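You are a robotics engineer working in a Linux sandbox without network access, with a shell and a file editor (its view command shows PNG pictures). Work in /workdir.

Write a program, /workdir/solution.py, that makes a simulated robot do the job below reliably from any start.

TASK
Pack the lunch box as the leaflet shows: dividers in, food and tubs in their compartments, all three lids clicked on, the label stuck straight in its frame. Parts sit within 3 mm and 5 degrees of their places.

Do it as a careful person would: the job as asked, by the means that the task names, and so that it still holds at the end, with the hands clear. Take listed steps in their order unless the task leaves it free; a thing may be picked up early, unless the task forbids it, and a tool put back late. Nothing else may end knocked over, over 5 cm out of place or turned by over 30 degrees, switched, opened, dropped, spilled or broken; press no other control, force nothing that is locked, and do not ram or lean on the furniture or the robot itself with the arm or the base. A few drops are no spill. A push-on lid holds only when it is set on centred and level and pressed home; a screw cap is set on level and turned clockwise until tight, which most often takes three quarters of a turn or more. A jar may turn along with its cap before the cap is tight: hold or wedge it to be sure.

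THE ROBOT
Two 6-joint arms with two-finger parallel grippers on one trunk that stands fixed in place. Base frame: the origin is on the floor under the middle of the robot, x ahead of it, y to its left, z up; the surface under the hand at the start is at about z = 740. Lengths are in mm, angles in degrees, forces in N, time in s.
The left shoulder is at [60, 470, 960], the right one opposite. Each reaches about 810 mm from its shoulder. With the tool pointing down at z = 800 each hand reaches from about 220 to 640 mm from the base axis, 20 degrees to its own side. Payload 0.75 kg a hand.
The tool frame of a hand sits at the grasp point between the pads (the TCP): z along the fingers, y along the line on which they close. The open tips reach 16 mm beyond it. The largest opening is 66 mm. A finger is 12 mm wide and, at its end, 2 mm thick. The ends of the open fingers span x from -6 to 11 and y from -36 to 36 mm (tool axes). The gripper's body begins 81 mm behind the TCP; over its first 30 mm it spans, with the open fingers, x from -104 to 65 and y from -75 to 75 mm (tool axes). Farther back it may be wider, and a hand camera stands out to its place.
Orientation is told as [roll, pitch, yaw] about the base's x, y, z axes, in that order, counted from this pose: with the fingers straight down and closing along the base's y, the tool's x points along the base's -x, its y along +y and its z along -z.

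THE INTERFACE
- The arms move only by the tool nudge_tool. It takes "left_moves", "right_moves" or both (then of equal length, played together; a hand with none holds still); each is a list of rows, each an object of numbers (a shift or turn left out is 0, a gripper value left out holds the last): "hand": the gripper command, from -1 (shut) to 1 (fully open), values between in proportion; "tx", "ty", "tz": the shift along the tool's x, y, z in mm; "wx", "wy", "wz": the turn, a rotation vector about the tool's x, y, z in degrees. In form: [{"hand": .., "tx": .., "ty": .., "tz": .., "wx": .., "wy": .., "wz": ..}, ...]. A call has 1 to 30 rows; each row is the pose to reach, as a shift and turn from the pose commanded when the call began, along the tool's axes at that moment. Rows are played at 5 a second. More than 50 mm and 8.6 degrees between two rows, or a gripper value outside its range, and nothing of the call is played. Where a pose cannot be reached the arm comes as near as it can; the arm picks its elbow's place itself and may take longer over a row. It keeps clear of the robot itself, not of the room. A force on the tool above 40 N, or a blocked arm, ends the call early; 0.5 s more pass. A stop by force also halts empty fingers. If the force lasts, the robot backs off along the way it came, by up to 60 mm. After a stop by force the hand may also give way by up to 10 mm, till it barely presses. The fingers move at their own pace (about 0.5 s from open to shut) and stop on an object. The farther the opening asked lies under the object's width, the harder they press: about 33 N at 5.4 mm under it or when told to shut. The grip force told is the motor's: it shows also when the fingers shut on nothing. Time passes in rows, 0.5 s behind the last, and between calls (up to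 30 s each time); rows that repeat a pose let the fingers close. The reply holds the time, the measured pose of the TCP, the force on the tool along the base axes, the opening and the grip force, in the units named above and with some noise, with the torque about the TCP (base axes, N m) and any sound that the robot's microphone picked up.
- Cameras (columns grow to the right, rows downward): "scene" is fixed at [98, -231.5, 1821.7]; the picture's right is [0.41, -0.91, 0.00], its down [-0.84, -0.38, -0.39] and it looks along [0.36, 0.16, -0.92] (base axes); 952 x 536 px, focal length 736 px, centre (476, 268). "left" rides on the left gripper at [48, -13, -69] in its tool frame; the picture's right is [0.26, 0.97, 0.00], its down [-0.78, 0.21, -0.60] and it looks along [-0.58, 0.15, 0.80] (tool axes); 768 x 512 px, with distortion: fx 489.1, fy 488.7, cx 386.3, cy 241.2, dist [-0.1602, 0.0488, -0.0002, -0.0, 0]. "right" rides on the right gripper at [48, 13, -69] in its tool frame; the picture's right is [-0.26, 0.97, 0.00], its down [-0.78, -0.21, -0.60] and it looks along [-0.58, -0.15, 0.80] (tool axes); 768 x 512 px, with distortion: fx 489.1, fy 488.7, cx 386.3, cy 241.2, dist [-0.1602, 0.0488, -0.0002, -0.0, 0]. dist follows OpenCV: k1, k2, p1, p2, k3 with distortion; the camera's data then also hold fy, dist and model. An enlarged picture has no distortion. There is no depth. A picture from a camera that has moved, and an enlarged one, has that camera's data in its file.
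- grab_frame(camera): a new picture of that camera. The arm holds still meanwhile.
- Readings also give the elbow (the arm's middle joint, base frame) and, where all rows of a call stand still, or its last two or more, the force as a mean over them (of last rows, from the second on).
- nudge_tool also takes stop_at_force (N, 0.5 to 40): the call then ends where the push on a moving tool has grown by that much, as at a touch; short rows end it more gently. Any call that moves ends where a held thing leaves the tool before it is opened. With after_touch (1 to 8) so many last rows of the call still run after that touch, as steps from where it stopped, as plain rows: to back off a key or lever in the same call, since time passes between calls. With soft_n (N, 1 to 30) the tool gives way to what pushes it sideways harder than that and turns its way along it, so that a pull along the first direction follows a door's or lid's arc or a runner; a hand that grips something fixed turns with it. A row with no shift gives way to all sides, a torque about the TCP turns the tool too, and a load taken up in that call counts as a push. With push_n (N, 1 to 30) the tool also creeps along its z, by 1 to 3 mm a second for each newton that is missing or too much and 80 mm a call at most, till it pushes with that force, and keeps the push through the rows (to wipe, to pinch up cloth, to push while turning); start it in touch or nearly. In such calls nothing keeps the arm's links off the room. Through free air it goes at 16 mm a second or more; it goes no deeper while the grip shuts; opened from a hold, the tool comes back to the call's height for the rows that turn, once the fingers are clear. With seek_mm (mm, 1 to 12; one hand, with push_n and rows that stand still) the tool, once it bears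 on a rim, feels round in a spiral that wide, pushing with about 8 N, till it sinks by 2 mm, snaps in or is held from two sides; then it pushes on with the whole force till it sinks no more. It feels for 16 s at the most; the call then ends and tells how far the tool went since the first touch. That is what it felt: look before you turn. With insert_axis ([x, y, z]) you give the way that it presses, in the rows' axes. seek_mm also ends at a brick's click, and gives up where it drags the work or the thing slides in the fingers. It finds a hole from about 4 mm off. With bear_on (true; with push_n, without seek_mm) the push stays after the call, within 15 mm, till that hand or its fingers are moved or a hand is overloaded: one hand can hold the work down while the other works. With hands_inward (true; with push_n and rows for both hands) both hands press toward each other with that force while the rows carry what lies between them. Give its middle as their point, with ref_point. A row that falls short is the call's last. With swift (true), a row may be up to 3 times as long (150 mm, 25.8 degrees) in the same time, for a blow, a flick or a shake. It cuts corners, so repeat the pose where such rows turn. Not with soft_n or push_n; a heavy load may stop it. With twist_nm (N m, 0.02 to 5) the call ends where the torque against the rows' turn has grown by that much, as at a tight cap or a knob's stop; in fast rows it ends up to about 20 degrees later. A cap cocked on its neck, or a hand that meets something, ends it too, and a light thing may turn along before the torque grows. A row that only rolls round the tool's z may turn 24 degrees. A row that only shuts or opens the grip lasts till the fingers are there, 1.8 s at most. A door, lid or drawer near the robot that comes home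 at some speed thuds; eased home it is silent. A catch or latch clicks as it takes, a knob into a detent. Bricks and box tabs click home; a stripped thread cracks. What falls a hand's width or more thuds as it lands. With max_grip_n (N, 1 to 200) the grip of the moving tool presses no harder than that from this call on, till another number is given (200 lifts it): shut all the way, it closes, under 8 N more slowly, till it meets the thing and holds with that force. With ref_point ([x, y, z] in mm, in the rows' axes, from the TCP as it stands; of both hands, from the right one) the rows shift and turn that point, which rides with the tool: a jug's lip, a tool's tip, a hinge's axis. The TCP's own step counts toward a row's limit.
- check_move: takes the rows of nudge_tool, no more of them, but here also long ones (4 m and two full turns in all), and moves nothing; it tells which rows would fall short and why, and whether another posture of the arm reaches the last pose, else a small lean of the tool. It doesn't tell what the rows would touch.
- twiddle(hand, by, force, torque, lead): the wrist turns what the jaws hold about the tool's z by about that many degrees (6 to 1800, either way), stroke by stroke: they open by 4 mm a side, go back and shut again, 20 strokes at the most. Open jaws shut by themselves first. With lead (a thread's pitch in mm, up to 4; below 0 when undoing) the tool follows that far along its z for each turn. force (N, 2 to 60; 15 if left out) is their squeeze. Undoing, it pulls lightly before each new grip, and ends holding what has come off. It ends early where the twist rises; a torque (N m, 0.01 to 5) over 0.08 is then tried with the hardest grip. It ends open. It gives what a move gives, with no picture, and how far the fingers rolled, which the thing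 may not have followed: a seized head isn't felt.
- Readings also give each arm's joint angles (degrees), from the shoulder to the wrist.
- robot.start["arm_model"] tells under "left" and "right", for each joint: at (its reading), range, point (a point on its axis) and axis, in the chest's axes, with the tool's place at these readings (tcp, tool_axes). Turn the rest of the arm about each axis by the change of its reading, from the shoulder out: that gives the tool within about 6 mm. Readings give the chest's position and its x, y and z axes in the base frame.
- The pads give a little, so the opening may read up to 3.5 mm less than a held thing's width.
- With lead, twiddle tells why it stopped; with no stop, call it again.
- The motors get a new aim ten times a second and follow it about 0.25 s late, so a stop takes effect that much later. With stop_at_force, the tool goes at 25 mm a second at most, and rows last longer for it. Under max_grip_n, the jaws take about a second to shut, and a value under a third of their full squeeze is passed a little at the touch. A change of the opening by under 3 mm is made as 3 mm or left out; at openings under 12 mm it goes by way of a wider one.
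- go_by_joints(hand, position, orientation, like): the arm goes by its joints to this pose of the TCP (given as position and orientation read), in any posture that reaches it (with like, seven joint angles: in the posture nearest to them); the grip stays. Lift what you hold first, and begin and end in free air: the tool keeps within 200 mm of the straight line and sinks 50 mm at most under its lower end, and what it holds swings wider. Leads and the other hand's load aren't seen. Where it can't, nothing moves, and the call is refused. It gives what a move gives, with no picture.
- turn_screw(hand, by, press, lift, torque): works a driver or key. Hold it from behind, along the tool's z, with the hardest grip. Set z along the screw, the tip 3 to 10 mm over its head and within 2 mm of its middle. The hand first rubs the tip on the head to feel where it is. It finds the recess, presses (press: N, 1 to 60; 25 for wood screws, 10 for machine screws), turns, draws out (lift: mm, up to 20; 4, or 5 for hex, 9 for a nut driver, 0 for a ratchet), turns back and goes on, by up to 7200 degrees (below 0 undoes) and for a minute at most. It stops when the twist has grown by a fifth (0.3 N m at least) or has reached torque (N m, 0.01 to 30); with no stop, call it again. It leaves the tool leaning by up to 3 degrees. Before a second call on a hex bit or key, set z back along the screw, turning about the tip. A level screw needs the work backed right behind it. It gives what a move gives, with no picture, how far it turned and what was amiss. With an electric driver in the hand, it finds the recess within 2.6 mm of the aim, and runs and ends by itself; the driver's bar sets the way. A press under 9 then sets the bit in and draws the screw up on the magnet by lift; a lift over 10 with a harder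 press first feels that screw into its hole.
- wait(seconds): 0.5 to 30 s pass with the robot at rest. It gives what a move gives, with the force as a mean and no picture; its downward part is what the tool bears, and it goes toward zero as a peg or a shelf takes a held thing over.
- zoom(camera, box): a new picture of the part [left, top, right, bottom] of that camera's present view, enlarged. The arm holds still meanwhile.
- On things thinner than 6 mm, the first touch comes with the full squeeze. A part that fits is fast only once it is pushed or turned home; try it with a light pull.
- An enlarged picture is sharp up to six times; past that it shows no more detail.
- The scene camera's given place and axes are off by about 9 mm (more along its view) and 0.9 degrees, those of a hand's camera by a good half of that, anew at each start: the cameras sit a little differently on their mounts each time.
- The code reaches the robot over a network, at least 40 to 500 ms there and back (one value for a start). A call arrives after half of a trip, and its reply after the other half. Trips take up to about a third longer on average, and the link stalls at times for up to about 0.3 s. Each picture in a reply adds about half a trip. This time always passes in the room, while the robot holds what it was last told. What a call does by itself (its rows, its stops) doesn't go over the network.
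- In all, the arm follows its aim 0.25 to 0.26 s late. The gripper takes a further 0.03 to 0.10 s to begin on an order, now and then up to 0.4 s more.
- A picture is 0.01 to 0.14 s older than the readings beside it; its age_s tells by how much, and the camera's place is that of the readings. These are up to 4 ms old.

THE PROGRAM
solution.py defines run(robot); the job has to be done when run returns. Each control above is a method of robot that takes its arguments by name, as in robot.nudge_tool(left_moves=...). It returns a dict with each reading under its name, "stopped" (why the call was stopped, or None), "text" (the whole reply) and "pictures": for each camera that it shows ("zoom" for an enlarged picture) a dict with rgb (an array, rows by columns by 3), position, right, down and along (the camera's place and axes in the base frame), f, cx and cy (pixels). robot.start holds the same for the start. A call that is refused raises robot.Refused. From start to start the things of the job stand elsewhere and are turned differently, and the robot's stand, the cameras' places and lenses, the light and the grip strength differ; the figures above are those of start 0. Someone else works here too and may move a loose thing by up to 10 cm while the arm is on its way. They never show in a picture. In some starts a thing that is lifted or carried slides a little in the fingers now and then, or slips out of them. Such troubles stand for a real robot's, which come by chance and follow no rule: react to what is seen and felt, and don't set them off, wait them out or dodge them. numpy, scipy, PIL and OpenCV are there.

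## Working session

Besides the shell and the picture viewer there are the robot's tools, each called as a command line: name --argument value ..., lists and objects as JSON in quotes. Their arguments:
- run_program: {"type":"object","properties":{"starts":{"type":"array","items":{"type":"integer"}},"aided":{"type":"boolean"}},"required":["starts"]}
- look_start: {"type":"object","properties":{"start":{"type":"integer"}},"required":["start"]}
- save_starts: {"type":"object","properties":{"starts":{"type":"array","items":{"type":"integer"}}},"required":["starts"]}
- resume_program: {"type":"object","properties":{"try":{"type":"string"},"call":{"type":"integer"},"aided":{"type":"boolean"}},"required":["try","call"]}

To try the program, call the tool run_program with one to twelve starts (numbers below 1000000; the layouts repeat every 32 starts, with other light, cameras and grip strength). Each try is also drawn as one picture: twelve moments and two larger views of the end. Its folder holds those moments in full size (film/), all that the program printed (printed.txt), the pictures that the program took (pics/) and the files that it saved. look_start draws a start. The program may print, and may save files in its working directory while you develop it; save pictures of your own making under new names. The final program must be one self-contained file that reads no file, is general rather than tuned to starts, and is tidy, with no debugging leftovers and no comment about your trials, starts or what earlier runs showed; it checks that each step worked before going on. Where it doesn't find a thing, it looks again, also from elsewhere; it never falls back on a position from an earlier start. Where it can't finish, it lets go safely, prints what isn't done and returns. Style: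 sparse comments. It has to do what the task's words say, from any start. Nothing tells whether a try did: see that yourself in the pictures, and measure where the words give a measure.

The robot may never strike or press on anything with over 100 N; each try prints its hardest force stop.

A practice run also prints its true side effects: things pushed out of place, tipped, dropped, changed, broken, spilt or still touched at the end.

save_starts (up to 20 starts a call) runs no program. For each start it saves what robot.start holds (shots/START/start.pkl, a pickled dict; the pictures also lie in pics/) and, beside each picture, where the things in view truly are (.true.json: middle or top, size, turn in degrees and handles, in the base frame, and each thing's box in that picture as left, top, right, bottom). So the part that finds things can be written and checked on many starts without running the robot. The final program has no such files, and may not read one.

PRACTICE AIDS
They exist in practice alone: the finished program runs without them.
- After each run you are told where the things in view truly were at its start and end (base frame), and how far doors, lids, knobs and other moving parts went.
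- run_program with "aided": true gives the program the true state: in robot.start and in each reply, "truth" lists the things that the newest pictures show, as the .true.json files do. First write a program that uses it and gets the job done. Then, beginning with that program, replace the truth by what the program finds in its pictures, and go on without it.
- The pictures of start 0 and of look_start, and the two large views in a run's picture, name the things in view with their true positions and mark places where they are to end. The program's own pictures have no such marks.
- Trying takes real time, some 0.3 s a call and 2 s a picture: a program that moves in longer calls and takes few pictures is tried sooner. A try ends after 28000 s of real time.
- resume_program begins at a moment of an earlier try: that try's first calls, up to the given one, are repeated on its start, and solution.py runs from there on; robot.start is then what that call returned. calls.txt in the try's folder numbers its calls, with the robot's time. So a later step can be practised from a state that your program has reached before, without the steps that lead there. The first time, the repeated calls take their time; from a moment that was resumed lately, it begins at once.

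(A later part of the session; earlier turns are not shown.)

```bash
cd /workdir && cat src/10_core.py src/20_arm.py
```

```text
"""Packs the lunch box: dividers, food, tubs, three lids and the label."""
import copy
import functools
import itertools

import cv2
import numpy as np
from scipy.ndimage import gaussian_filter1d, map_coordinates, maximum_filter1d

TABLE = 740.0
UP = np.array([0.0, 0.0, 1.0])
DOWNWARD = np.diag([-1.0, 1.0, -1.0])


class Failed(Exception):
    pass


class Mishap(Failed):
    """A step went wrong in a way that a new look and a new try may mend."""


def unit(v):
    v = np.asarray(v, float)
    return v / (np.linalg.norm(v, axis=-1, keepdims=True) + 1e-12)


def norm(v):
    return float(np.linalg.norm(v))


def wrap(angle, period=360.0):
    return (angle + period / 2) % period - period / 2


def rot(vector):
    """Rotation matrix of a rotation vector in degrees."""
    return cv2.Rodrigues(np.radians(np.asarray(vector, float)))[0]


def rotvec(R):
    sine = np.array([R[2, 1] - R[1, 2], R[0, 2] - R[2, 0], R[1, 0] - R[0, 1]]) / 2
    angle = np.arctan2(norm(sine), (np.trace(R) - 1) / 2)
    if angle > 3.0:
        return np.degrees(cv2.Rodrigues(np.ascontiguousarray(R))[0].ravel())
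    return np.degrees(angle) * unit(sine)


def rx(angle):
    return rot([angle, 0, 0])


def ry(angle):
    return rot([0, angle, 0])


def rz(angle):
    return rot([0, 0, angle])


def bearing(v):
    return float(np.degrees(np.arctan2(v[1], v[0])))


def heading(angle):
    return np.array([np.cos(np.radians(angle)), np.sin(np.radians(angle)), 0.0])


class Pose:
    def __init__(self, p=(0, 0, 0), R=np.eye(3)):
        self.p, self.R = np.array(p, float), np.array(R, float)

    def __mul__(self, other):
        return Pose(self.p + self.R @ other.p, self.R @ other.R)

    def __call__(self, points):
        return np.asarray(points, float) @ self.R.T + self.p

    def inv(self):
        return Pose(-self.R.T @ self.p, self.R.T)

    def shifted(self, shift):
        return Pose(self.p + shift, self.R)

    def up(self, height):
        return self.shifted(UP * height)

    def nudged(self, x):
        """Shifted by x[:3] and turned about its own origin by x[3:], in the outer axes."""
        return Pose(self.p + x[:3], rot(x[3:6]) @ self.R)

    def to(self, other):
        return np.r_[other.p - self.p, rotvec(other.R @ self.R.T)]

    def toward(self, other, part):
        return self.nudged(self.to(other) * part)

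    @property
    def yaw(self):
        return bearing(self.R[:, 0])

    @property
    def tilt(self):
        return float(np.degrees(np.arccos(np.clip(self.R[2, 2], -1, 1))))


def standing(x, y, z, yaw=0.0):
    return Pose([x, y, z], rz(yaw))


def solve(residual, x, sigma, mean=None, scale=None, rounds=4):
    """Gauss-Newton with a Gaussian prior and, given a scale, Cauchy weights. Returns x and the data's information."""
    x = np.array(x, float)
    mean = np.zeros(len(x)) if mean is None else mean
    prior = 1 / np.asarray(sigma, float) ** 2
    for _ in range(rounds):
        r = residual(x)
        J = np.column_stack([(residual(x + step) - r) / 0.01 for step in 0.01 * np.eye(len(x))])
        dx = np.zeros(len(x))
        for _ in range(1 if scale is None else 4):
            w = np.ones(len(r)) if scale is None else 1 / (1 + ((r + J @ dx) / scale) ** 2)
            info = J.T @ (J * w[:, None])
            dx = -np.linalg.solve(info + np.diag(prior), J.T @ (w * r) + prior * (x - mean))
        x += dx
        if np.abs(dx).max() < 0.02:
            break
    return x, info


# ---------------------------------------------------------------- pictures

def told_pose(picture):
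    u, _, vt = np.linalg.svd(np.array([picture["right"], picture["down"], picture["along"]], float).T)
    return Pose(picture["position"], u @ vt)


class View:
    """A picture with the calibrated pose of its camera."""

    def __init__(self, picture, pose, white=(1, 1, 1)):
        self.pose, self.white = pose, np.array(white, float)
        self.rgb = picture["rgb"].astype(np.float32) / np.float32(white)
        self.f = np.array([picture["f"], picture.get("fy", picture["f"])], float)
        self.centre = np.array([picture["cx"], picture["cy"]], float)
        self.dist = np.array(picture.get("dist", np.zeros(5)), float)
        self.size = np.array(self.rgb.shape[1::-1])
        self.grey = self.rgb.mean(2)
        self.hidden = np.zeros(self.grey.shape, bool)
        self.brightness = self.table_brightness()

    def table_brightness(self):
        rgb = self.rgb[::4, ::4].reshape(-1, 3)
        level = rgb.mean(1)
        plain = (np.ptp(rgb, axis=1) < 0.15 * level) & (level > 0.5 * np.percentile(level, 85))
        return float(np.percentile(level[plain], 40)) if plain.sum() > 50 else float(np.percentile(level, 70))

    def hide(self, points, margin=3):
        """Marks what a convex body covers."""
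        ahead = (points - self.pose.p) @ self.pose.R[:, 2] > 5
        if ahead.sum() > 2:
            hull = cv2.convexHull(np.int32(np.clip(np.round(self.project(points[ahead])), -9000, 9000)))
            cv2.fillConvexPoly(self.hidden.view(np.uint8), hull, 1)
            cv2.polylines(self.hidden.view(np.uint8), [hull], True, 1, int(2 * margin) + 1)

    def warp(self, r2):
        return 1 + r2 * (self.dist[0] + r2 * (self.dist[1] + r2 * self.dist[4]))

    def project(self, points, pose=None):
        pose = pose or self.pose
        local = (np.asarray(points, float) - pose.p) @ pose.R
        xy = local[..., :2] / np.maximum(local[..., 2:], 1.0)
        return xy * self.warp(np.minimum((xy ** 2).sum(-1, keepdims=True), 2.0)) * self.f + self.centre

    def rays(self, uv):
        seen = xy = (np.asarray(uv, float) - self.centre) / self.f
        for _ in range(10):
            xy = seen / self.warp((xy ** 2).sum(-1, keepdims=True))
        return unit(np.concatenate([xy, np.ones_like(xy[..., :1])], -1) @ self.pose.R.T)

    def on_level(self, uv, z):
        rays = self.rays(uv)
        return self.pose.p + rays * (z - self.pose.p[2]) / np.minimum(rays[..., 2:], -0.05)

    def sample(self, image, uv, outside=np.nan):
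        return map_coordinates(image, [uv[..., 1], uv[..., 0]], order=1, cval=outside)

    def shows(self, points, margin=3):
        uv = self.project(points)
        inside = ((uv >= margin) & (uv < self.size - 1 - margin)).all(-1)
        col, row = np.moveaxis(np.clip(np.round(uv), 0, self.size - 1).astype(int), -1, 0)
        return inside & ~self.hidden[row, col]

    def pixels_per_mm(self, point):
        return self.f[0] / max((point - self.pose.p) @ self.pose.R[:, 2], 20.0)

    def ridges(self, width, point):
        """A copy that keeps only what is brighter than its ground and, near a point, narrower than this."""
        view, size = copy.copy(self), 2 * int(width * self.pixels_per_mm(point) / 2) + 1
        smooth = cv2.GaussianBlur(self.rgb, (0, 0), 0.8) + 10
        ground = cv2.morphologyEx(smooth, cv2.MORPH_OPEN, cv2.getStructuringElement(cv2.MORPH_ELLIPSE, (size, size)))
        view.rgb, view.brightness = np.log(smooth / ground), 0.3
        return view

    def flat(self, image, centre, half, z, step):
        """The image as seen from above on the level z; rows run along x, columns along y."""
        xs, ys = (c + np.arange(-h, h + step / 2, step) for c, h in zip(centre, np.broadcast_to(half, 2)))
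        grid = np.stack(np.broadcast_arrays(xs[:, None], ys[None], z), -1)
        blur = step * self.pixels_per_mm(grid[len(xs) // 2, len(ys) // 2]) / 2.5
        if blur > 0.6:
            image = cv2.GaussianBlur(image, (0, 0), blur)
        top = cv2.remap(image, self.project(grid).astype(np.float32), None, cv2.INTER_LINEAR,
                        borderMode=cv2.BORDER_REPLICATE)
        return top, self.shows(grid, 1), grid

    def edges(self, image, outline, reach, least, pose=None):
        """Where the image falls, going outward, within reach pixels of each point of an outline."""
        points, outward, along = outline
        uv = self.project(points, pose)
        tangent = unit(self.project(points + 0.3 * along, pose) - uv)
        normal = tangent[:, ::-1] * [1, -1]
        normal *= np.where(((self.project(points + 0.3 * outward, pose) - uv) * normal).sum(1) < 0, -1, 1)[:, None]
        offsets = np.arange(-reach - 3, reach + 3.01, 0.5)
        line = uv[:, None] + offsets[None, :, None] * normal[:, None]
        profile = self.sample(image, line)
        unseen = np.isnan(profile) | (self.sample(self.hidden.view(np.uint8), line, 1) > 0)
        fall = -2 * gaussian_filter1d(np.nan_to_num(profile), 1.5, axis=1, order=1)
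        unseen = maximum_filter1d(unseen, 11, axis=1)
        fall[unseen] = 0
        peak = (fall > np.roll(fall, 1, 1)) & (fall >= np.roll(fall, -1, 1)) & (np.abs(offsets) <= reach)
        best = np.clip((fall * peak * (1 - 0.5 * (offsets / (reach + 1)) ** 2)).argmax(1), 1, len(offsets) - 2)
        k = np.arange(len(best))
        a, b, c = fall[k, best - 1], fall[k, best], fall[k, best + 1]
        found = peak[k, best] & (b > least) & (a > 0) & (c > 0)
        offset = offsets[best] + np.clip(0.25 * (a - c) / np.minimum(a - 2 * b + c, -1e-9), -0.5, 0.5)
        return found, uv + offset[:, None] * normal, normal, ~unseen[:, len(offsets) // 2]


def segment(start, end, outward, step):
    start, end = np.array(start, float), np.array(end, float)
    n = max(2, int(norm(end - start) / step) + 1)
    return np.stack([np.linspace(start, end, n), np.tile(outward, (n, 1)), np.tile(unit(end - start), (n, 1))])


def joined(parts):
    return np.concatenate(list(parts), 1)


def rectangle(a, b, z, corner, step):
    return joined([segment([corner - a, s * b, z], [a - corner, s * b, z], [0, s, 0], step) for s in (1, -1)]
                  + [segment([s * a, corner - b, z], [s * a, b - corner, z], [s, 0, 0], step) for s in (1, -1)])


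def circle(radius, z, n=60):
    outward = np.array([heading(a) for a in np.arange(n) * 360 / n])
    return np.stack([outward * radius + UP * z, outward, np.cross(UP, outward)])


def placed(pose, outline):
    return np.stack([pose(outline[0]), outline[1] @ pose.R.T, outline[2] @ pose.R.T])


def fit_edges(parts, sigma, reaches, x=None, slack=0.6):
    """Fits parameters so that outlines meet the edges in pictures.

    Each part is (view, image, least step, outline as a function of the parameters). Returns the parameters,
    their information, how many points lie on an edge and how many are in sight.
    """
    x = np.zeros(len(sigma)) if x is None else x
    info, hits, in_sight = np.zeros((len(x), len(x))), 0, 0
    for reach in reaches:
        marks = [view.edges(image, outline(x), reach, least) for view, image, least, outline in parts]
        scale = max(slack, reach / 5)

        def residual(y):
            return np.concatenate([((part[0].project(part[3](y)[0][ok]) - uv[ok]) * normal[ok]).sum(1)
                                   for part, (ok, uv, normal, _) in zip(parts, marks)]) / scale

        in_sight = sum(int(mark[3].sum()) for mark in marks)
        if sum(mark[0].sum() for mark in marks) < 4:
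            return x, 0 * info, 0, in_sight
        x, info = solve(residual, x, sigma, scale=1.0, rounds=2)
        hits = int((np.abs(residual(x)) < 2).sum())
    return x, info, hits, in_sight


# ---------------------------------------------------------------- arms

JOINTS = [0, 1, 3, 4, 5, 6]
# Half the play that friction leaves between a joint and its command, in degrees.
PLAY = np.array([0.27, 0.7, 0.48, 0.08, 0.18, 0.38])
# The joints' stiffness in N m a degree.
STIFFNESS = np.array([0.75, 4.6, 4.0, 0.4, 0.65, 0.3])
READY = np.array([-15.0, -25.0, 113.0, 0.0, 92.0, 0.0])
ASIDE = READY - [40, 0, 0, 0, 0, 0]
OPENING = 66.0


class Arm:
    """One arm. Poses are true ones unless called told; joint angles are as read."""

    def __init__(self, robot, side):
        self.robot, self.side = robot, side
        model = robot.start["arm_model"][side]
        points = np.array(model["point"], float)
        self.sense = 1 if model["axis"][0][2] > 0 else -1
        self.shoulder = points[1] + np.round(robot.start["chest position"])
        self.upper, self.fore = norm(points[3] - points[1]), norm(points[5] - points[3])
        self.hand = norm(model["tcp"] - points[5])
        elbow = points[3] - points[1]
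        self.crook = np.degrees(np.arctan2(elbow @ heading(self.sense * model["at"][0]), elbow[2])) - model["at"][1]
        self.limits = np.array(model["range"], float)[JOINTS]
        self.offset = np.zeros(6)
        self.rise = 0.0
        self.snaps = 0
        self.read(robot.start)
        self.command = self.q.copy()
        self.told_mount = self.told(self.q).inv() * told_pose(robot.start["pictures"][side])
        self.mount = self.told_mount
        self.play = PLAY.copy()
        self.white = np.ones(3)
        self.gap = OPENING

    def told(self, q):
        swing = rz(self.sense * q[0])
        fore = swing @ ry(q[1] + q[2])
        R = fore @ rz(self.sense * q[3]) @ ry(q[4]) @ rz(self.sense * q[5])
        upper = swing @ ry(q[1] + self.crook)
        return Pose(self.shoulder + self.upper * upper[:, 2] + self.fore * fore[:, 2] + self.hand * R[:, 2], R)

    def told_joints(self, pose, near):
        """The joint angles nearest to near, and by how far the wrist stays inside the arm's reach."""
        wrist = pose.p - self.hand * pose.R[:, 2] - self.shoulder
        span = norm(wrist)
        spare = self.upper + self.fore - span
        span = np.clip(span, 50, self.upper + self.fore - 0.01)
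        lift = np.degrees(np.arccos((self.upper ** 2 + span ** 2 - self.fore ** 2) / (2 * self.upper * span)))
        bend = np.degrees(np.arccos((span ** 2 - self.upper ** 2 - self.fore ** 2) / (2 * self.upper * self.fore)))
        swing = bearing(wrist)
        shoulder = np.degrees(np.arctan2(norm(wrist[:2]), wrist[2])) - lift - self.crook
        elbow = bend + self.crook
        M = (rz(swing) @ ry(shoulder + elbow)).T @ pose.R
        options = []
        for s in (1, -1):
            roll = bearing(s * M[:2, 2])
            pitch = s * np.degrees(np.arccos(np.clip(M[2, 2], -1, 1)))
            spin = bearing(((rz(roll) @ ry(pitch)).T @ M)[:, 0])
            options.append(np.array([self.sense * swing, shoulder, elbow, self.sense * roll, pitch, self.sense * spin]))
        return min(options, key=lambda q: abs(wrap(q[3] - near[3]))), spare

    def forward(self, q):
        return self.told(q + self.offset).up(self.rise)

    def joints(self, pose, near=None, spare=8.0, margin=4.0):
        """Joint angles for a pose, or None where it is out of reach."""
        q, left = self.told_joints(pose.up(-self.rise), np.zeros(6) if near is None else near)
        q = q - self.offset
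        inside = (q > self.limits[:, 0] + margin) & (q < self.limits[:, 1] - margin)
        return q if left >= spare and inside.all() else None

    def read(self, reply):
        roll, pitch, yaw = reply[self.side + "_orientation"]
        pose = Pose(reply[self.side + "_position"], rz(yaw) @ ry(pitch) @ rx(roll) @ DOWNWARD)
        angles = np.array(reply[self.side + "_joint angles"], float)[JOINTS]
        self.q = self.told_joints(pose, angles)[0] if abs(angles[4]) > 8 else angles
        self.width = reply[self.side + "_width"]
        self.force = np.array(reply[self.side + "_ft_force"], float)
        self.snaps += "snap" in str(reply.get("heard"))
        self.reply = reply

    @property
    def pose(self):
        return self.forward(self.q)

    def play_at(self, q):
        """The shoulder's friction grows with its load."""
        wrist = self.upper * np.sin(np.radians(q[1] + self.crook)) + self.fore * np.sin(np.radians(q[1] + q[2]))
        return self.play * [1, 0.2 + 0.8 * abs(wrist) / 450, 1, 1, 1, 1]

    def send(self, commands, gap=None, **options):
        """Plays joint commands as rows. Returns whether all were played."""
        if gap is not None:
            self.gap = gap
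        steps, last = [], self.command
        for command in commands:
            change = self.told(last).to(self.told(command))
            n = int(max(norm(change[:3]) / 45, norm(change[3:]) / 8)) + 1
            steps += [last + (command - last) * k / n for k in range(1, n + 1)]
            last = command
        over = next((k for k, q in enumerate(steps) if q[4] * self.command[4] < 0), None)
        if over is None:
            return self.play_rows(steps, gap, options)
        bent = [k for k, q in enumerate(steps) if abs(q[4]) > 8]
        before = max([k for k in bent if k < over], default=-1)
        after = min([k for k in bent if k >= over], default=len(steps) - 1)
        return (self.play_rows(steps[:before + 1], gap, options) and self.flip_wrist(steps[before + 1:after + 1])
                and self.send(steps[after + 1:], gap, **options))

    def flip_wrist(self, steps):
        """Passes the stretched wrist, where rows don't say which way it shall bend."""
        q, pose = steps[-1], self.told(steps[-1])
        M = pose.R @ DOWNWARD
        angles = np.degrees([np.arctan2(M[2, 1], M[2, 2]), -np.arcsin(M[2, 0]), np.arctan2(M[1, 0], M[0, 0])])
        try:
            self.read(self.robot.go_by_joints(hand=self.side, position=pose.p.tolist(), orientation=angles.tolist(),
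                                              like=np.insert(q, 2, 0.0).tolist()))
        except self.robot.Refused:
            self.play_rows(steps, None, {})
        done = not self.reply["stopped"] and np.abs(self.q - q).max() < 20
        self.command = q.copy() if done else self.q.copy()
        return done

    def play_rows(self, steps, gap, options):
        for first in range(0, len(steps), 30):
            base, rows = self.told(self.command).inv(), []
            for command in steps[first:first + 30]:
                step = base * self.told(command)
                row = dict(zip(("tx", "ty", "tz", "wx", "wy", "wz"), map(float, np.r_[step.p, rotvec(step.R)])))
                rows.append(row if gap is None else dict(row, hand=float(np.clip(2 * gap / OPENING - 1, -1, 1))))
            reply = self.robot.nudge_tool(**{self.side + "_moves": rows}, **options)
            self.read(reply)
            if reply["stopped"] or "out of reach" in reply["text"]:
                self.command = self.q.copy()
                return False
            self.command = steps[first:first + 30][-1].copy()
        return True

    def track(self, path, gap=None, free=True, **options):
        """Follows joint angles, leading each joint by its play. In free air the lead is checked against the readings."""
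        lead, last, commands = self.command - self.q, self.q, []
        lead = np.clip(lead, -self.play_at(last), self.play_at(last))
        for q in path:
            lead = lead + (np.sign(q - last) * self.play_at(q) - lead) * np.minimum(1, np.abs(q - last) / 0.06)
            commands.append(q + lead)
            last = q
        start = self.q
        done = self.send(commands, gap, **options)
        if done and free:
            play, lag = self.play_at(self.q), self.command - self.q
            sliding = (np.abs(self.q - start) > 0.1) & (np.abs(lead) > 0.9 * play)
            self.command = self.q + np.where(sliding, (lag + lead) / 2, np.clip(lag, -1.2 * play, 1.2 * play))
        return done

    def line(self, goal, speed=120.0, near=None):
        """Joint angles along a straight line, from here or from the posture near, easing in and out."""
        path, near = [], self.q if near is None else near
        start = self.forward(near)
        change = start.to(goal)
        for part in eased(max(norm(change[:3]) / speed, norm(change[3:]) / (speed / 4))):
            near = self.joints(start.nudged(change * part), near, 0.5, 0.0)
            if near is None:
                raise Failed("the %s hand can't reach along a straight line" % self.side)
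            path.append(near)
        return path

    def go(self, *goals, speed=120.0, gap=None, **options):
        path = []
        for goal in goals:
            path += self.line(goal, speed, path[-1] if path else None)
        return self.track(path, gap, **options)

    def arc(self, start, end, lift=0.0):
        """Joint angles along a way by the joints, on which the shoulder lifts by some degrees."""
        seconds = max(norm(self.forward(start).p - self.forward(end).p) / 200, np.abs(end - start).max() / 38, lift / 8)
        hump = lift * np.array([0, -1, 0, 0, 1, 0])
        return [start + (end - start) * part + hump * np.sin(np.pi * min(part, 1)) ** 0.6 for part in eased(seconds)]

    def swing(self, q, gap=None):
        return self.track(self.arc(self.q, q), gap)

    def settle(self, goal, within=0.8, point=(0, 0, 0), height=1.2, turn=0.8, tries=12):
        """Corrects in free air until a point of the tool is where the goal has it.

        Joints that have arrived are left in the middle of their play, where they keep still.
        """
        target = self.joints(goal, self.q, 0.5, 0.0)
        if target is None:
            raise Failed("the %s hand can't reach its place" % self.side)
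        stuck = np.zeros(6)
        for k in range(tries + 1):
            start, play, at = self.q, self.play_at(self.q), self.pose(point)
            error, slack = goal(point) - at, 1 + 0.07 * k
            if max(norm(error[:2]) / within, abs(error[2]) / height, norm(self.pose.to(goal)[3:]) / turn) <= slack:
                return True
            if k == tries:
                return False
            J = np.column_stack([(self.forward(start + step)(point) - at) / 0.01 for step in 0.01 * np.eye(6)])
            miss = target - start
            miss[3:] *= np.abs(miss[3:]) > 0.6 * turn
            rest = error - J @ miss
            miss[:3] += np.linalg.solve(J[:, :3].T @ J[:, :3] + 2 * np.eye(3), J[:, :3].T @ rest)
            effect = np.linalg.norm(J * np.array([1 / within, 1 / within, 1 / height])[:, None], axis=0)
            sense = np.sign(miss) * (np.abs(miss) * np.maximum(effect, 1 / turn) > 0.4)
            lead = np.maximum(sense * (self.command - start) + 0.25 * play * (stuck == sense), 0.6 * play)
            self.send([start + 0.8 * miss * np.abs(sense) + sense * np.minimum(lead, 2.2 * play)])
            stuck = sense * (sense * (self.q - start) < 0.3 * np.abs(miss))

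    def pressing(self, q, point, force):
        """The command under which a point of the tool, held up in the posture q, pushes straight down with this force."""
        lever = np.array([self.forward(q)(point)[2] - self.forward(q + step)(point)[2] for step in 0.01 * np.eye(6)])
        lever = np.degrees(lever / 0.01) / 1000
        return q + force * lever / STIFFNESS + self.play_at(q) * np.clip(lever / 0.03, -1, 1)

    def feel_play(self):
        """Measures the joints' play by moving them to and fro."""
        home, lags = self.command.copy(), []
        for sense in (1, -1, 1):
            goal = home + sense * 2.0 * np.array([1, -1, 1, 1, -1, 1])
            self.send([self.command + (goal - self.command) * part for part in np.linspace(0.1, 1, 10)])
            lags.append(self.command - self.q)
        first = (lags[0] + lags[2]) / 2
        felt = np.abs(first - lags[1]) / 2 / (self.play_at(self.q) / self.play)
        self.play = np.clip(0.7 * felt + 0.3 * PLAY, 0.5 * PLAY, 1.8 * PLAY)
        self.command = self.command - (first + lags[1]) / 2

    def set_gap(self, gap, force=200.0):
        """Opens or shuts the fingers while the arm holds still."""
        self.send([self.command], gap, max_grip_n=force)
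        return self.width

    def relax(self):
        self.send([self.q.copy()])

    def picture(self):
        picture = self.robot.grab_frame(camera=self.side)["pictures"][self.side]
        if abs(self.q[4]) > 8:
            self.q = self.told_joints(told_pose(picture) * self.told_mount.inv(), self.q)[0]
        return picture


def eased(seconds):
    """Parts of a way, one a row, for a move that would take this long at its top speed."""
    if seconds <= 0.2:
        return np.array([1.0]) if seconds < 0.05 else np.array([0.7, 1.0])
    ramp = [0.3, 0.65] if seconds > 0.6 else [0.5]
    tail = [0.7, 0.42, 0.2, 0.07] if seconds > 0.6 else [0.5, 0.15]
    steps = np.array(ramp + [1.0] * max(0, int(np.ceil(5 * seconds - sum(ramp) - sum(tail)))) + tail)
    return np.cumsum(steps) / steps.sum()
```

```bash
cd /workdir && cat src/30_calib.py src/40_things.py
```

```text
# ---------------------------------------------------------------- calibration

BOX = np.array([123.0, 88.5, 50.0])
RIM = rectangle(BOX[0], BOX[1], BOX[2], 12, 4)


def finger_outline():
    """The edges of the open fingers' last 30 mm that the hand's camera sees against the room, in tool axes."""
    parts, y = [], OPENING / 2
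    for s in (-1, 1):
        parts.append(segment([-2.15, s * (y + 0.27), 14], [-11.27, s * (y + 2.71), -12], [-1, 0, 0], 2))
        parts.append(segment([0, s * (y + 0.08), 16], [5, s * (y + 0.08), 16.42], [0, 0, 1], 1))
        parts.append(segment([8.88, s * (y + 2.39), 14], [14.18, s * (y + 13.9), -12], [0.3, s, 0], 2))
    return joined(parts)


def signed_distance(mask):
    mask = mask.astype(np.uint8)
    return cv2.distanceTransform(1 - mask, cv2.DIST_L2, 5) - cv2.distanceTransform(mask, cv2.DIST_L2, 5)


def dark_mask(view):
    level = cv2.blur(view.rgb.max(2), (3, 3))
    return cv2.dilate((level < 0.27 * np.percentile(level, 80)).astype(np.uint8), np.ones((5, 5))) > 0


def best_shifts(view, image, outline, reach, turn, count=1):
    """The poses of the camera that best lay an outline on the picture's edges, by trying all."""
    smooth = cv2.GaussianBlur(image, (0, 0), 3.5)
    clear = cv2.erode((~view.hidden).astype(np.uint8), np.ones((11, 11)), borderValue=0)
    clear[[0, -1]] = clear[:, [0, -1]] = 0
    grad = [cv2.Sobel(smooth, cv2.CV_32F, 1 - k, k) * clear for k in (0, 1)]
    cap = np.percentile(np.hypot(*grad), 98.5)
    shifts = np.array(list(itertools.product(np.arange(-reach, reach + 1, 4), repeat=2)))
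    found = []
    for roll, ahead in itertools.product(np.arange(-turn, turn + 0.1, 1.5), np.array([-1.5, 0, 1.5]) * turn):
        pose = view.pose * Pose([0, 0, ahead], rz(roll))
        uv = view.project(outline[0], pose)
        normal = view.edges(image, outline, 1, 0, pose)[2]
        col, row = np.moveaxis(np.clip(np.round(uv + shifts[:, None]), 0, view.size - 1).astype(int), -1, 0)
        score = np.clip(-grad[0][row, col] * normal[:, 0] - grad[1][row, col] * normal[:, 1], -cap / 2, cap).sum(1)
        du, dv = np.degrees(shifts[score.argmax()] / view.f)
        found.append((score.max(), pose * Pose(R=rot([dv, -du, 0]))))
    return [pose for _, pose in sorted(found, key=lambda entry: -entry[0])[:count]]


def fit_camera(view, image, outline, least, reaches, sigma):
    """The camera's pose from known edges: pose, information, points on an edge, points in sight."""
    start = view.pose
    x, info, hits, in_sight = fit_edges(
        [(view, image, least, lambda y: placed(start * start.nudged(y).inv(), outline))], sigma, reaches)
    return start.nudged(x), info, hits, in_sight


def rim_outline(box, eye):
    """The rim's outer edge, less the sides that are seen from outside and so have no clear edge."""
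    rim = placed(box, RIM)
    return rim[:, ((eye - rim[0]) * rim[1]).sum(1) < 0]


def softened(info, shift, turn):
    """A square root of a pose's information, given that the pose itself is only known so well."""
    floor = np.diag(np.repeat([shift, turn], 3) ** 2)
    return np.linalg.cholesky(np.linalg.inv(np.linalg.inv(info + 1e-6 * np.eye(6)) + floor)).T


def table_tint(view, box):
    """The camera's colour cast, from the grey table round the box."""
    points = box(joined(rectangle(BOX[0] + d, BOX[1] + d, 0, 0, 4) for d in (20, 35, 50, 70))[0])
    uv = view.project(points[view.shows(points)])
    colours = np.column_stack([view.sample(view.rgb[..., k], uv) for k in range(3)])
    colours = colours[(colours.max(1) > 0.45 * np.percentile(colours.max(1), 75)) & (colours.min(1) < 245)]
    tints = colours / colours.mean(1, keepdims=True)
    tint = np.median(tints, 0)
    for _ in range(4):
        distance = np.abs(tints - tint).max(1)
        tint = np.median(tints[distance <= np.percentile(distance, 50)], 0)
    return tint * view.white / np.mean(tint * view.white)


def sight_rim(view, box, reach=0, turn=0.0):
    """Where the camera is if the box stands as given: pose and information, or None."""
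    outline, start, best = rim_outline(box, view.pose.p), view.pose, (0, None)
    for guess in best_shifts(view, view.grey, outline, reach, turn, 4) if reach else [start]:
        view.pose = guess
        view.pose = fit_camera(view, view.grey, outline, 3, (12, 6), [6, 6, 6, 1.2, 1.2, 1.2])[0]
        pose, info, hits, in_sight = fit_camera(view, view.grey, outline, 3, (4, 2), [15, 15, 15, 3, 3, 3])
        if hits > max(35, 0.75 * in_sight, best[0]):
            best = (hits, (pose, info))
    view.pose = start
    return best[1]


class Calibration:
    """Joint offsets, camera mounts and the box's pose, from pictures of the box's rim and of the fingers."""
    ARM_SIGMA = [1.5, 0.3, 0.3, 2.5, 2.0, 3.0, 1.0, 6, 6, 6, 0.7, 0.7, 0.7]

    def __init__(self, arms, box):
        self.arms, self.box = arms, box
        self.first_box = box
        self.x = np.zeros(29)
        self.sightings, self.mounts, self.tints = {}, {}, {}

    def apply(self, x):
        for arm, part in zip(self.arms, (x[:13], x[13:26])):
            arm.offset, arm.rise, arm.mount = part[:6], part[6], arm.told_mount.nudged(part[7:])
        self.box = self.first_box.nudged(np.r_[x[26:28], 0, 0, 0, x[28]])

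    def errors(self, x):
        self.apply(x)
        errors = []
        for (arm, _), (q, seen, axes, weight) in self.sightings.items():
            error = seen.to(self.box.inv() * arm.forward(q) * arm.mount)
            errors.append(weight @ np.r_[axes @ error[:3], axes @ error[3:]])
        return np.array(errors + [weight @ seen.to(arm.mount) for arm, (seen, weight) in self.mounts.items()])

    def update(self):
        self.x = solve(lambda x: self.errors(x).ravel(), self.x, 2 * self.ARM_SIGMA + [20, 20, 2], scale=3.0)[0]
        self.apply(self.x)

    def see_fingers(self, arm, pictures):
        """The fingers are what stays dark in all pictures."""
        view, outline = View(pictures[0], arm.told_mount), finger_outline()
        level = np.max([picture["rgb"].max(2) for picture in pictures], 0).astype(np.float32)
        cut = 0.55 * np.percentile(level, 80)
        distance, sigma = signed_distance(cv2.blur(level, (3, 3)) < cut), [6, 6, 6, 0.7, 0.7, 0.7]
        x = np.zeros(6)
        for scale in (40.0, 10.0, 3.0):
            x = solve(lambda y: view.sample(distance, view.project(outline[0], arm.told_mount.nudged(y)), 0) / scale,
                      x, sigma, scale=1.0, rounds=8)[0]
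        view.pose = arm.told_mount.nudged(x)
        pose, info, hits, _ = fit_camera(view, -np.minimum(level, 1.25 * cut), outline, 4, (5, 3, 2), sigma)
        if hits < 0.7 * outline.shape[1]:
            raise Failed("the %s hand's camera doesn't make out the fingers" % arm.side)
        self.mounts[arm] = (pose, softened(info, 0.1, 0.07))

    def see_box(self, arm, key, q, picture, reach, turn):
        view = View(picture, arm.forward(q) * arm.mount)
        view.hidden = dark_mask(view)
        seen = sight_rim(view, self.box, reach, turn)
        self.sightings.pop((arm, key), None)
        if seen:
            self.tints[arm, key] = table_tint(View(picture, seen[0]), self.box)
            self.sightings[arm, key] = (q, self.box.inv() * seen[0], self.box.R, softened(4 * seen[1], 0.25, 0.08))

    def fit(self, arm, shots):
        """Returns how many of the pictures agree with the result."""
        self.see_fingers(arm, [picture for _, picture in shots])
        self.update()
        for reach, turn in ((108, 7.5), (40, 3.0), (0, 0)):
            for key, (q, picture) in enumerate(shots):
                self.see_box(arm, key, q, picture, reach, turn)
            self.update()
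        tints = sorted((tint for key, tint in self.tints.items() if key[0] is arm), key=lambda tint: tint[0] / tint[2])
        arm.white = tints[len(tints) // 3] if tints else arm.white
        errors = np.linalg.norm(self.errors(self.x), axis=1)
        return sum(key[0] is arm and error < 7 for key, error in zip(self.sightings, errors))

    def stations(self, arm, count):
        """Postures that show the box and between them tell most about the arm."""
        def camera(q, x):
            return arm.told(q + x[:6]) * arm.told_mount.nudged(x[6:])

        options, target = [], self.box.p + UP * 40
        outward = bearing(target - arm.shoulder)
        for turn, pitch, roll, distance in itertools.product((-120, -80, -40, 0, 40, 80, 120), (-35, -15, 5, 25),
                                                             (-22, 0, 22), (230, 300, 380, 450)):
            R = rz(outward + turn) @ ry(pitch) @ rx(roll) @ DOWNWARD
            sight = R @ arm.told_mount.R @ unit([0, -0.2, 1])
            tool = Pose(target - distance * sight - R @ arm.told_mount.p, R)
            q = arm.joints(tool, None, 20, 12)
            if q is None or q[4] < 25 or tool.p[2] < TABLE + 150 or tool.p[0] > self.box.p[0] + 90:
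                continue
            if sight[2] > -0.56 or norm(tool.p[:2] - arm.shoulder[:2]) < 200:
                continue
            base = camera(q, np.zeros(12))
            J = np.column_stack([base.to(camera(q, step)) / 0.01 for step in 0.01 * np.eye(12)])
            options.append((q, J * np.repeat([1, 4], 3)[:, None] * 230 / distance))
        info, chosen = np.diag(1 / np.delete(self.ARM_SIGMA, 6) ** 2), []
        for _ in range(min(count, len(options))):
            best = max(range(len(options)), key=lambda k: np.linalg.slogdet(info + options[k][1].T @ options[k][1])[1])
            q, J = options.pop(best)
            info += J.T @ J
            chosen.append(q)
        return sorted(chosen, key=lambda q: q[5])

    def run(self, arm, count=7):
        shots = []
        for q in self.stations(arm, count):
            arm.swing(q, gap=OPENING)
            if not shots:
                arm.feel_play()
            arm.relax()
            picture = arm.picture()
            shots.append((arm.q, picture))
        return self.fit(arm, shots) >= count - 2


def find_box(view):
    """The box in a wide view: an evenly bright rectangle of its size with darker ground all round."""
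    step = 3.0
    top, seen, grid = view.flat(view.grey, (430, -100), (330, 480), TABLE + BOX[2], step)
    top = np.log(top + 5)
    ground = np.median(top[seen & (top > np.percentile(top[seen], 45))])
    rough = np.abs(top - cv2.medianBlur(top, 5))
    top = np.clip(top - ground, -0.1, 0.45)
    offsets = np.stack(np.meshgrid(*[np.arange(-56, 57) * step] * 2, 0, indexing="ij"), -1)[:, :, 0]
    best = (-np.inf, None)
    for yaw in range(-135, 45, 3):
        beyond = (np.abs(offsets @ rz(yaw))[..., :2] - BOX[:2]).max(-1)
        inner, band, outer = (np.float32(m / m.sum()) for m in
                              (beyond < -25, (beyond < 0) & (beyond >= -9), (beyond > 3) & (beyond < 20)))
        score = cv2.filter2D(top, -1, (inner + band) / 2 - outer) - 12 * cv2.filter2D(rough, -1, inner)
        if score.max() > best[0]:
            best = (score.max(), standing(*grid.reshape(-1, 3)[score.argmax(), :2], TABLE, yaw))
    return best[1] if best[0] > 0.05 else None


# ---------------------------------------------------------------- things

FLOOR = 4.0
TRAY = np.array([144.0, 84.5, 12.0])
LYING = np.array([6.0, 6.0, 0.01, 0.01, 0.01, 8.0])


def block(xs, ys, zs):
    return np.array(list(itertools.product(xs, ys, zs)), float)


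def turned(*rings):
    return np.vstack([circle(radius, z, 48)[0] for radius, z in rings])


def lump(a, b, height, power, upright):
    """A superellipsoid."""
    ring = circle(1, 0, 48)[0]
    ring = ring / (np.abs(ring) ** power).sum(1, keepdims=True) ** (1 / power) * [a, b, 0]
    return np.vstack([ring * (1 - abs(t) ** upright) ** (1 / upright) + UP * (1 + t) * height / 2
                      for t in np.sin(np.linspace(-1.45, 1.45, 13))])


def silhouette(hull, eye, step):
    """The outline of a convex body, seen from a place."""
    middle = hull.mean(0)
    sight = unit(middle - eye)
    side = unit(np.cross(sight, [0.3, 0.9, 0.1]))
    flat = (hull - eye) @ np.array([side, np.cross(sight, side)]).T * (norm(middle - eye) / ((hull - eye) @ sight))[:, None]
    order = cv2.convexHull(np.float32(flat), returnPoints=False).ravel()
    order = np.r_[order, order[0]]
    way = np.r_[0, np.cumsum(np.linalg.norm(np.diff(flat[order], axis=0), axis=1))]
    marks = np.arange(step / 2, way[-1], step)
    points = np.column_stack([np.interp(marks, way, hull[order, k]) for k in range(3)])
    along = unit(np.diff(hull[order], axis=0))[np.searchsorted(way, marks) - 1]
    outward = unit(np.cross(along, points - eye))
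    outward *= np.sign(((points - middle) * outward).sum(1))[:, None]
    return np.stack([points, outward, np.cross(unit(points - eye), outward)])


class Kind:
    """A convex shape that stands on its origin and is gripped across its y.

    colour: red against the table's brightness, green over red and blue over red, then how far each of these and its
    mottling may stray. channels: the mix of colours in which it
    is brighter than its ground, by at least contrast. marks: edges to use in place of its silhouette. rough: how far
    its true outline strays, in mm.
    """

    def __init__(self, name, hull, colour=None, channels=(0, 0, -1), contrast=0.2, marks=None, rough=1.0,
                 round=False, squeeze=200.0, hold=14.0):
        self.name, self.hull, self.colour, self.channels, self.contrast = name, hull, colour, channels, contrast
        self.marks, self.rough, self.round, self.squeeze, self.hold = marks, rough, round, squeeze, hold
        self.half, self.height = np.ptp(hull[:, :2], axis=0) / 2, hull[:, 2].max()
        self.corner = 0.0 if len(hull) == 8 else self.half[1] * (1.0 if round else 0.6)
        self.level = self.height / 2 if marks is None else marks[0, 0, 2]
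        self.boxed = self

    def outline(self, pose, eye):
        """In the thing's own axes."""
        if self.marks is not None:
            return self.marks
        return silhouette(self.hull, pose.inv()(eye), 1.0 + self.half[0] / 60)

    def image(self, rgb, brightness):
        return rgb @ np.float32(self.channels) / np.float32(brightness * self.contrast)

    def likeness(self, view, pose):
        """How well the colour at a pose suits this kind, from 0 to 1."""
        ring = circle(1, 0, 16)[0] * np.r_[self.half, 0]
        points = pose(np.vstack([ring * part for part in (0.5, 0.6, 0.7)]) + UP * 0.85 * self.height)
        uv = view.project(points[view.shows(points)])
        if self.colour is None or len(uv) < 8:
            return float(self.colour is None)
        colours = np.array([view.sample(view.rgb[..., k], uv) for k in range(3)]) + 3
        r, g, b = np.median(colours, 1)
        mottle = np.divide(*np.percentile(colours.sum(0), (85, 15)))
        miss = np.log(np.array([r / view.brightness, g / r, b / r, mottle]) / (*self.colour[0], 1)) / self.colour[1]
        return float(np.exp(-0.5 * miss @ miss))


class Divider(Kind):
    """Known by its bright top face and its ends."""

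    def __init__(self, name, length):
        a = length / 2
        super().__init__(name, block((-a, a), (-1.5, 1.5), (0, 40)), ((0.6, 0.39, 0.23), (0.6, 0.35, 0.6, 9)), (1, -1, 0),
                         0.1, rectangle(a, 1.5, 40, 0.7, 2.5), hold=28)

    def outline(self, pose, eye):
        sides = silhouette(self.hull, pose.inv()(eye), 1.5)
        return joined([self.marks, sides[:, (np.abs(sides[0, :, 0]) > self.half[0] - 0.01) & (sides[0, :, 2] > 5)]])


class Crumbed(Kind):
    """Known by how vivid it is, which its shadow doesn't change."""

    def image(self, rgb, brightness):
        return vividness(rgb, 2, brightness) / 0.25


class ClearLid(Kind):
    """Known by the bright disc inside its skirt and, from afar, by the skirt being darker than the table."""

    def outline(self, pose, eye):
        if norm(eye - pose.p) < 400:
            return self.marks
        return joined([self.marks, silhouette(self.hull, pose.inv()(eye), 1.5) * [[[1]], [[-1]], [[1]]]])


class Lidded(Kind):
    """A clear lid over the box, known by being cooler in colour than all round it."""

    def __init__(self, name, hull, hold):
        super().__init__(name, hull, rough=1.3, round=True, squeeze=12.0, hold=hold)
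        self.level = self.height - 5.5

    def outline(self, pose, eye):
        return silhouette(self.hull[self.hull[:, 2] >= self.height - 11], pose.inv()(eye), 1.5)

    def image(self, rgb, brightness):
        return -vividness(rgb, 2, brightness) / 0.05


class Band(Kind):
    """The label's red band, without its lettering."""

    def image(self, rgb, brightness):
        return cv2.morphologyEx(vividness(rgb, 1, brightness), cv2.MORPH_CLOSE, np.ones((9, 9))).clip(0.15) / 0.25


def vividness(rgb, channel, brightness):
    return (rgb[..., 0] - rgb[..., channel]) / (rgb[..., 0] + rgb[..., channel] + np.float32(0.1 * brightness))


def frame_marks(a, b, z):
    inner = rectangle(a - 2.4, b - 2.4, z, 2, 2)
    inner[1] *= -1
    return joined([rectangle(a, b, z, 2, 2), inner])


LONG = Divider("long divider", 239)
SHORT = Divider("short divider", 170)
CROQUETTE = Crumbed("croquette", lump(34, 25, 30, 2.8, 2.7) + [0.8, -1.4, 0], ((1.11, 0.57, 0.19), (0.4, 0.25, 0.6, 2)), rough=3, squeeze=4.5)
RIB = Kind("rib", lump(30, 19.5, 28, 3.5, 3.5) @ rz(-1.6), ((0.44, 0.53, 0.49), (0.5, 0.4, 0.5, 3)), rough=2, squeeze=4.5)
BITE = Crumbed("chicken bite", lump(17.7, 17.7, 28, 2, 2.7), ((0.82, 0.48, 0.21), (0.4, 0.25, 0.6, 2)), rough=3, round=True,
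            squeeze=4.5)
ROLL = Kind("rice roll", turned((18.5, 0), (18.5, 22)), ((1.38, 1, 1), (0.3, 0.1, 0.12, 1.5)), (0, 0, 1),
            marks=circle(17.7, 22, 80), round=True, squeeze=4.5, hold=15)
RADISH = Kind("radish tub", turned((22, 0), (25, 30)), ((1.45, 1.05, 0.94), (0.3, 0.1, 0.2, 0.3)), (0, 1, -1), 0.08, circle(24.8, 30, 100), round=True,
              squeeze=8.0, hold=22)
SAUCE = Kind("sauce tub", turned((22, 0), (25, 30)), ((0.64, 0.36, 0.28), (0.5, 0.35, 0.5, 1)), (1, -0.5, -0.5), 0.1, circle(24.8, 30, 100), round=True, squeeze=8.0, hold=22)
TUB_LID = ClearLid("tub lid", turned((29, 0), (29, 11)), ((1.03, 1, 1), (0.25, 0.06, 0.08, 0.2)), (0.33, 0.34, 0.33), 0.03,
                   circle(26.2, 10, 100), rough=1.3, round=True, squeeze=12.0, hold=7)
TUB_LID.boxed = Lidded("tub lid", TUB_LID.hull, TUB_LID.hold)
CAPPED_TUB = Lidded("closed tub", turned((22, 0), (29, 24), (29, 35)), 31)
BIG_LID = Kind("big lid", block((-127, 127), (-92.5, 92.5), (0, 12)), None, (0, 0.3, 0.7), 0.12, frame_marks(32.3, 42.3, 12),
               hold=20)
LABEL = Kind("label", block((-25, 25), (-35, 35), (0, 0.2)), ((1.43, 1, 1), (0.35, 0.12, 0.15, 9)), (1, 0, 0),
             marks=rectangle(25, 35, 0, 1.5, 1.5))
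BAND = Band("band", block((-25, 25), (-8.55, 8.55), (0, 0.2)), marks=rectangle(25, 8.55, 0, 1, 1))
CLOSED_BOX = Kind("box", block((-127, 127), (-92.5, 92.5), (0, 53.5)), None, BIG_LID.channels, BIG_LID.contrast,
                  frame_marks(32.3, 42.3, 53.5))
LUNCH_BOX = Kind("box", block((-123, 123), (-88.5, 88.5), (0, 50)), None, (0.33, 0.34, 0.33), 0.08, RIM)


class Thing:
    """Its place is in the box's axes; so is its seat, once it lies in the box."""

    def __init__(self, kind, x=0.0, y=0.0, z=FLOOR, yaw=0.0):
        self.kind, self.place = kind, standing(x, y, z, yaw)
        self.box = self.seat = self.last = None
        self.tries = self.placings = 0

    @property
    def pose(self):
        return self.box.pose * self.seat if self.box else self.seat

    @property
    def look(self):
        return self.kind.boxed if self.box else self.kind

    def put(self, pose, box=None):
        self.box, self.seat = box, box.pose.inv() * pose if box else pose

    def lose(self, where=None):
        self.last = self.pose if where is None else Pose(where, (self.pose or self.last).R)
        self.put(None)

    def miss(self):
        """How far it lies from its place, in mm and in degrees."""
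        if not self.box:
            return np.inf, np.inf
        return norm((self.seat.p - self.place.p)[:2]), abs(wrap(self.seat.yaw - self.place.yaw, 180)) * (not self.kind.round)


def search(view, kind, centre, half, floor, yaw=0.0, turn=90.0, credit=0.0):
    """Likely poses of a thing that stands within a rectangle of the table, each with a score of at most 1."""
    step, found, eye = 1.5, [], view.pose.p
    half = np.broadcast_to(half, 2)
    counts = np.ceil(half / 90).astype(int)
    tile = half / counts
    reach = int(norm(kind.half) / step) + 16
    yaws = [0] if kind.round else yaw + np.linspace(-turn, turn, 2 * int(turn * kind.half.max() / kind.rough / 130) + 3)
    image = kind.image(view.rgb, view.brightness)
    for index in itertools.product(*map(range, counts)):
        middle = np.r_[centre[:2] - half + (2 * np.array(index) + 1) * tile, floor + kind.level]
        top, seen, grid = view.flat(image, middle[:2], tile + reach * step, middle[2], step)
        seen = np.float32(cv2.erode(seen.view(np.uint8), np.ones((3, 3))))
        if not seen.any():
            continue
        blur = max(0.8, 0.6 * kind.rough)
        slope = np.stack(np.gradient(cv2.GaussianBlur(top, (0, 0), blur)))
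        slope *= seen / (np.hypot(*slope) + 0.2 / blur)
        best, best_yaw = np.zeros(top.shape), np.zeros(top.shape)
        for angle in yaws:
            pose = standing(*middle[:2], floor, angle)
            outline = placed(pose, kind.outline(pose, eye))
            points, beside, ahead = (eye + (p - eye) * (middle[2] - eye[2]) / (p[:, 2:] - eye[2])
                                     for p in (outline[0], outline[0] + outline[1], outline[0] + outline[2]))
            outward = np.cross(unit(ahead - points), UP)
            outward *= np.sign(((beside - points) * outward).sum(1))[:, None]
            ends = np.abs(outline[1] @ pose.R[:, 0]) > 0.5
            weight = (1 + ends * len(ends) / max(1, ends.sum()) * isinstance(kind, Divider))
            kernel = np.zeros((3, 2 * reach + 1, 2 * reach + 1), np.float32)
            cells = tuple(np.clip(np.round((points - middle)[:, :2] / step).astype(int) + reach, 0, 2 * reach).T)
            for layer, values in zip(kernel, (-outward[:, 0], -outward[:, 1], 1)):
                np.add.at(layer, cells, values * weight / weight.sum())
            score = sum(cv2.filter2D(slope[k], -1, kernel[k]) for k in (0, 1))
            score /= np.sqrt(np.maximum(cv2.filter2D(seen, -1, kernel[2]), 0.2))
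            best_yaw[score > best] = angle
            best = np.maximum(best, score)
        peaks = (best == cv2.dilate(best, np.ones((7, 7)))) & (best > 0.15)
        for i, j in np.argwhere(peaks[reach:-reach, reach:-reach]) + reach:
            pose = standing(*grid[i, j, :2], floor, best_yaw[i, j])
            found.append((best[i, j] * max(credit, kind.likeness(view, pose)) ** 0.5, pose))
    return sorted(found, key=lambda entry: -entry[0])


def fit_pose(kind, pose, views, sigma=LYING, reach=5.0, pivot=None):
    """Lays a thing's outline on the pictures; sigma is in the axes of the pivot, or else the thing's own.

    Returns the pose, the share of the outline in sight that lies on an edge, and the share in sight.
    """
    pivot = pivot or pose
    rest = pivot.inv() * pose

    def moved(x):
        return pivot * Pose(x[:3], rot(x[3:6])) * rest

    def grown(outline, x):
        return placed(moved(x), np.stack([outline[0] + x[6] * outline[1], outline[1], outline[2]]))

    scale = max(view.pixels_per_mm(pose.p) for view in views)
    images = [cv2.GaussianBlur(kind.image(view.rgb, view.brightness), (0, 0), max(0.5, 0.2 * kind.rough * scale))
              for view in views]
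    sigma = np.r_[sigma[:3], np.multiply(sigma[3:], 0.001 if kind.round else 1), 0.1 * kind.rough]
    x, least = np.zeros(7), 0.3 / max(1.0, 0.25 * kind.rough * scale)
    for mm in (reach, max(reach / 2, kind.rough), kind.rough, kind.rough):
        outlines = [kind.outline(moved(x), view.pose.p) for view in views]
        parts = [(view, image, least, lambda y, outline=outline: grown(outline, y))
                 for view, image, outline in zip(views, images, outlines)]
        x, _, hits, in_sight = fit_edges(parts, sigma, [max(2.0, round(mm * scale))], x, max(0.6, 0.6 * (kind.rough - 1) * scale))
    dbg('      fit', kind.name, x, hits, in_sight) if globals().get('VERBOSE') else 0
    return moved(x), hits / max(in_sight, 10), in_sight / sum(outline.shape[1] for outline in outlines)
```

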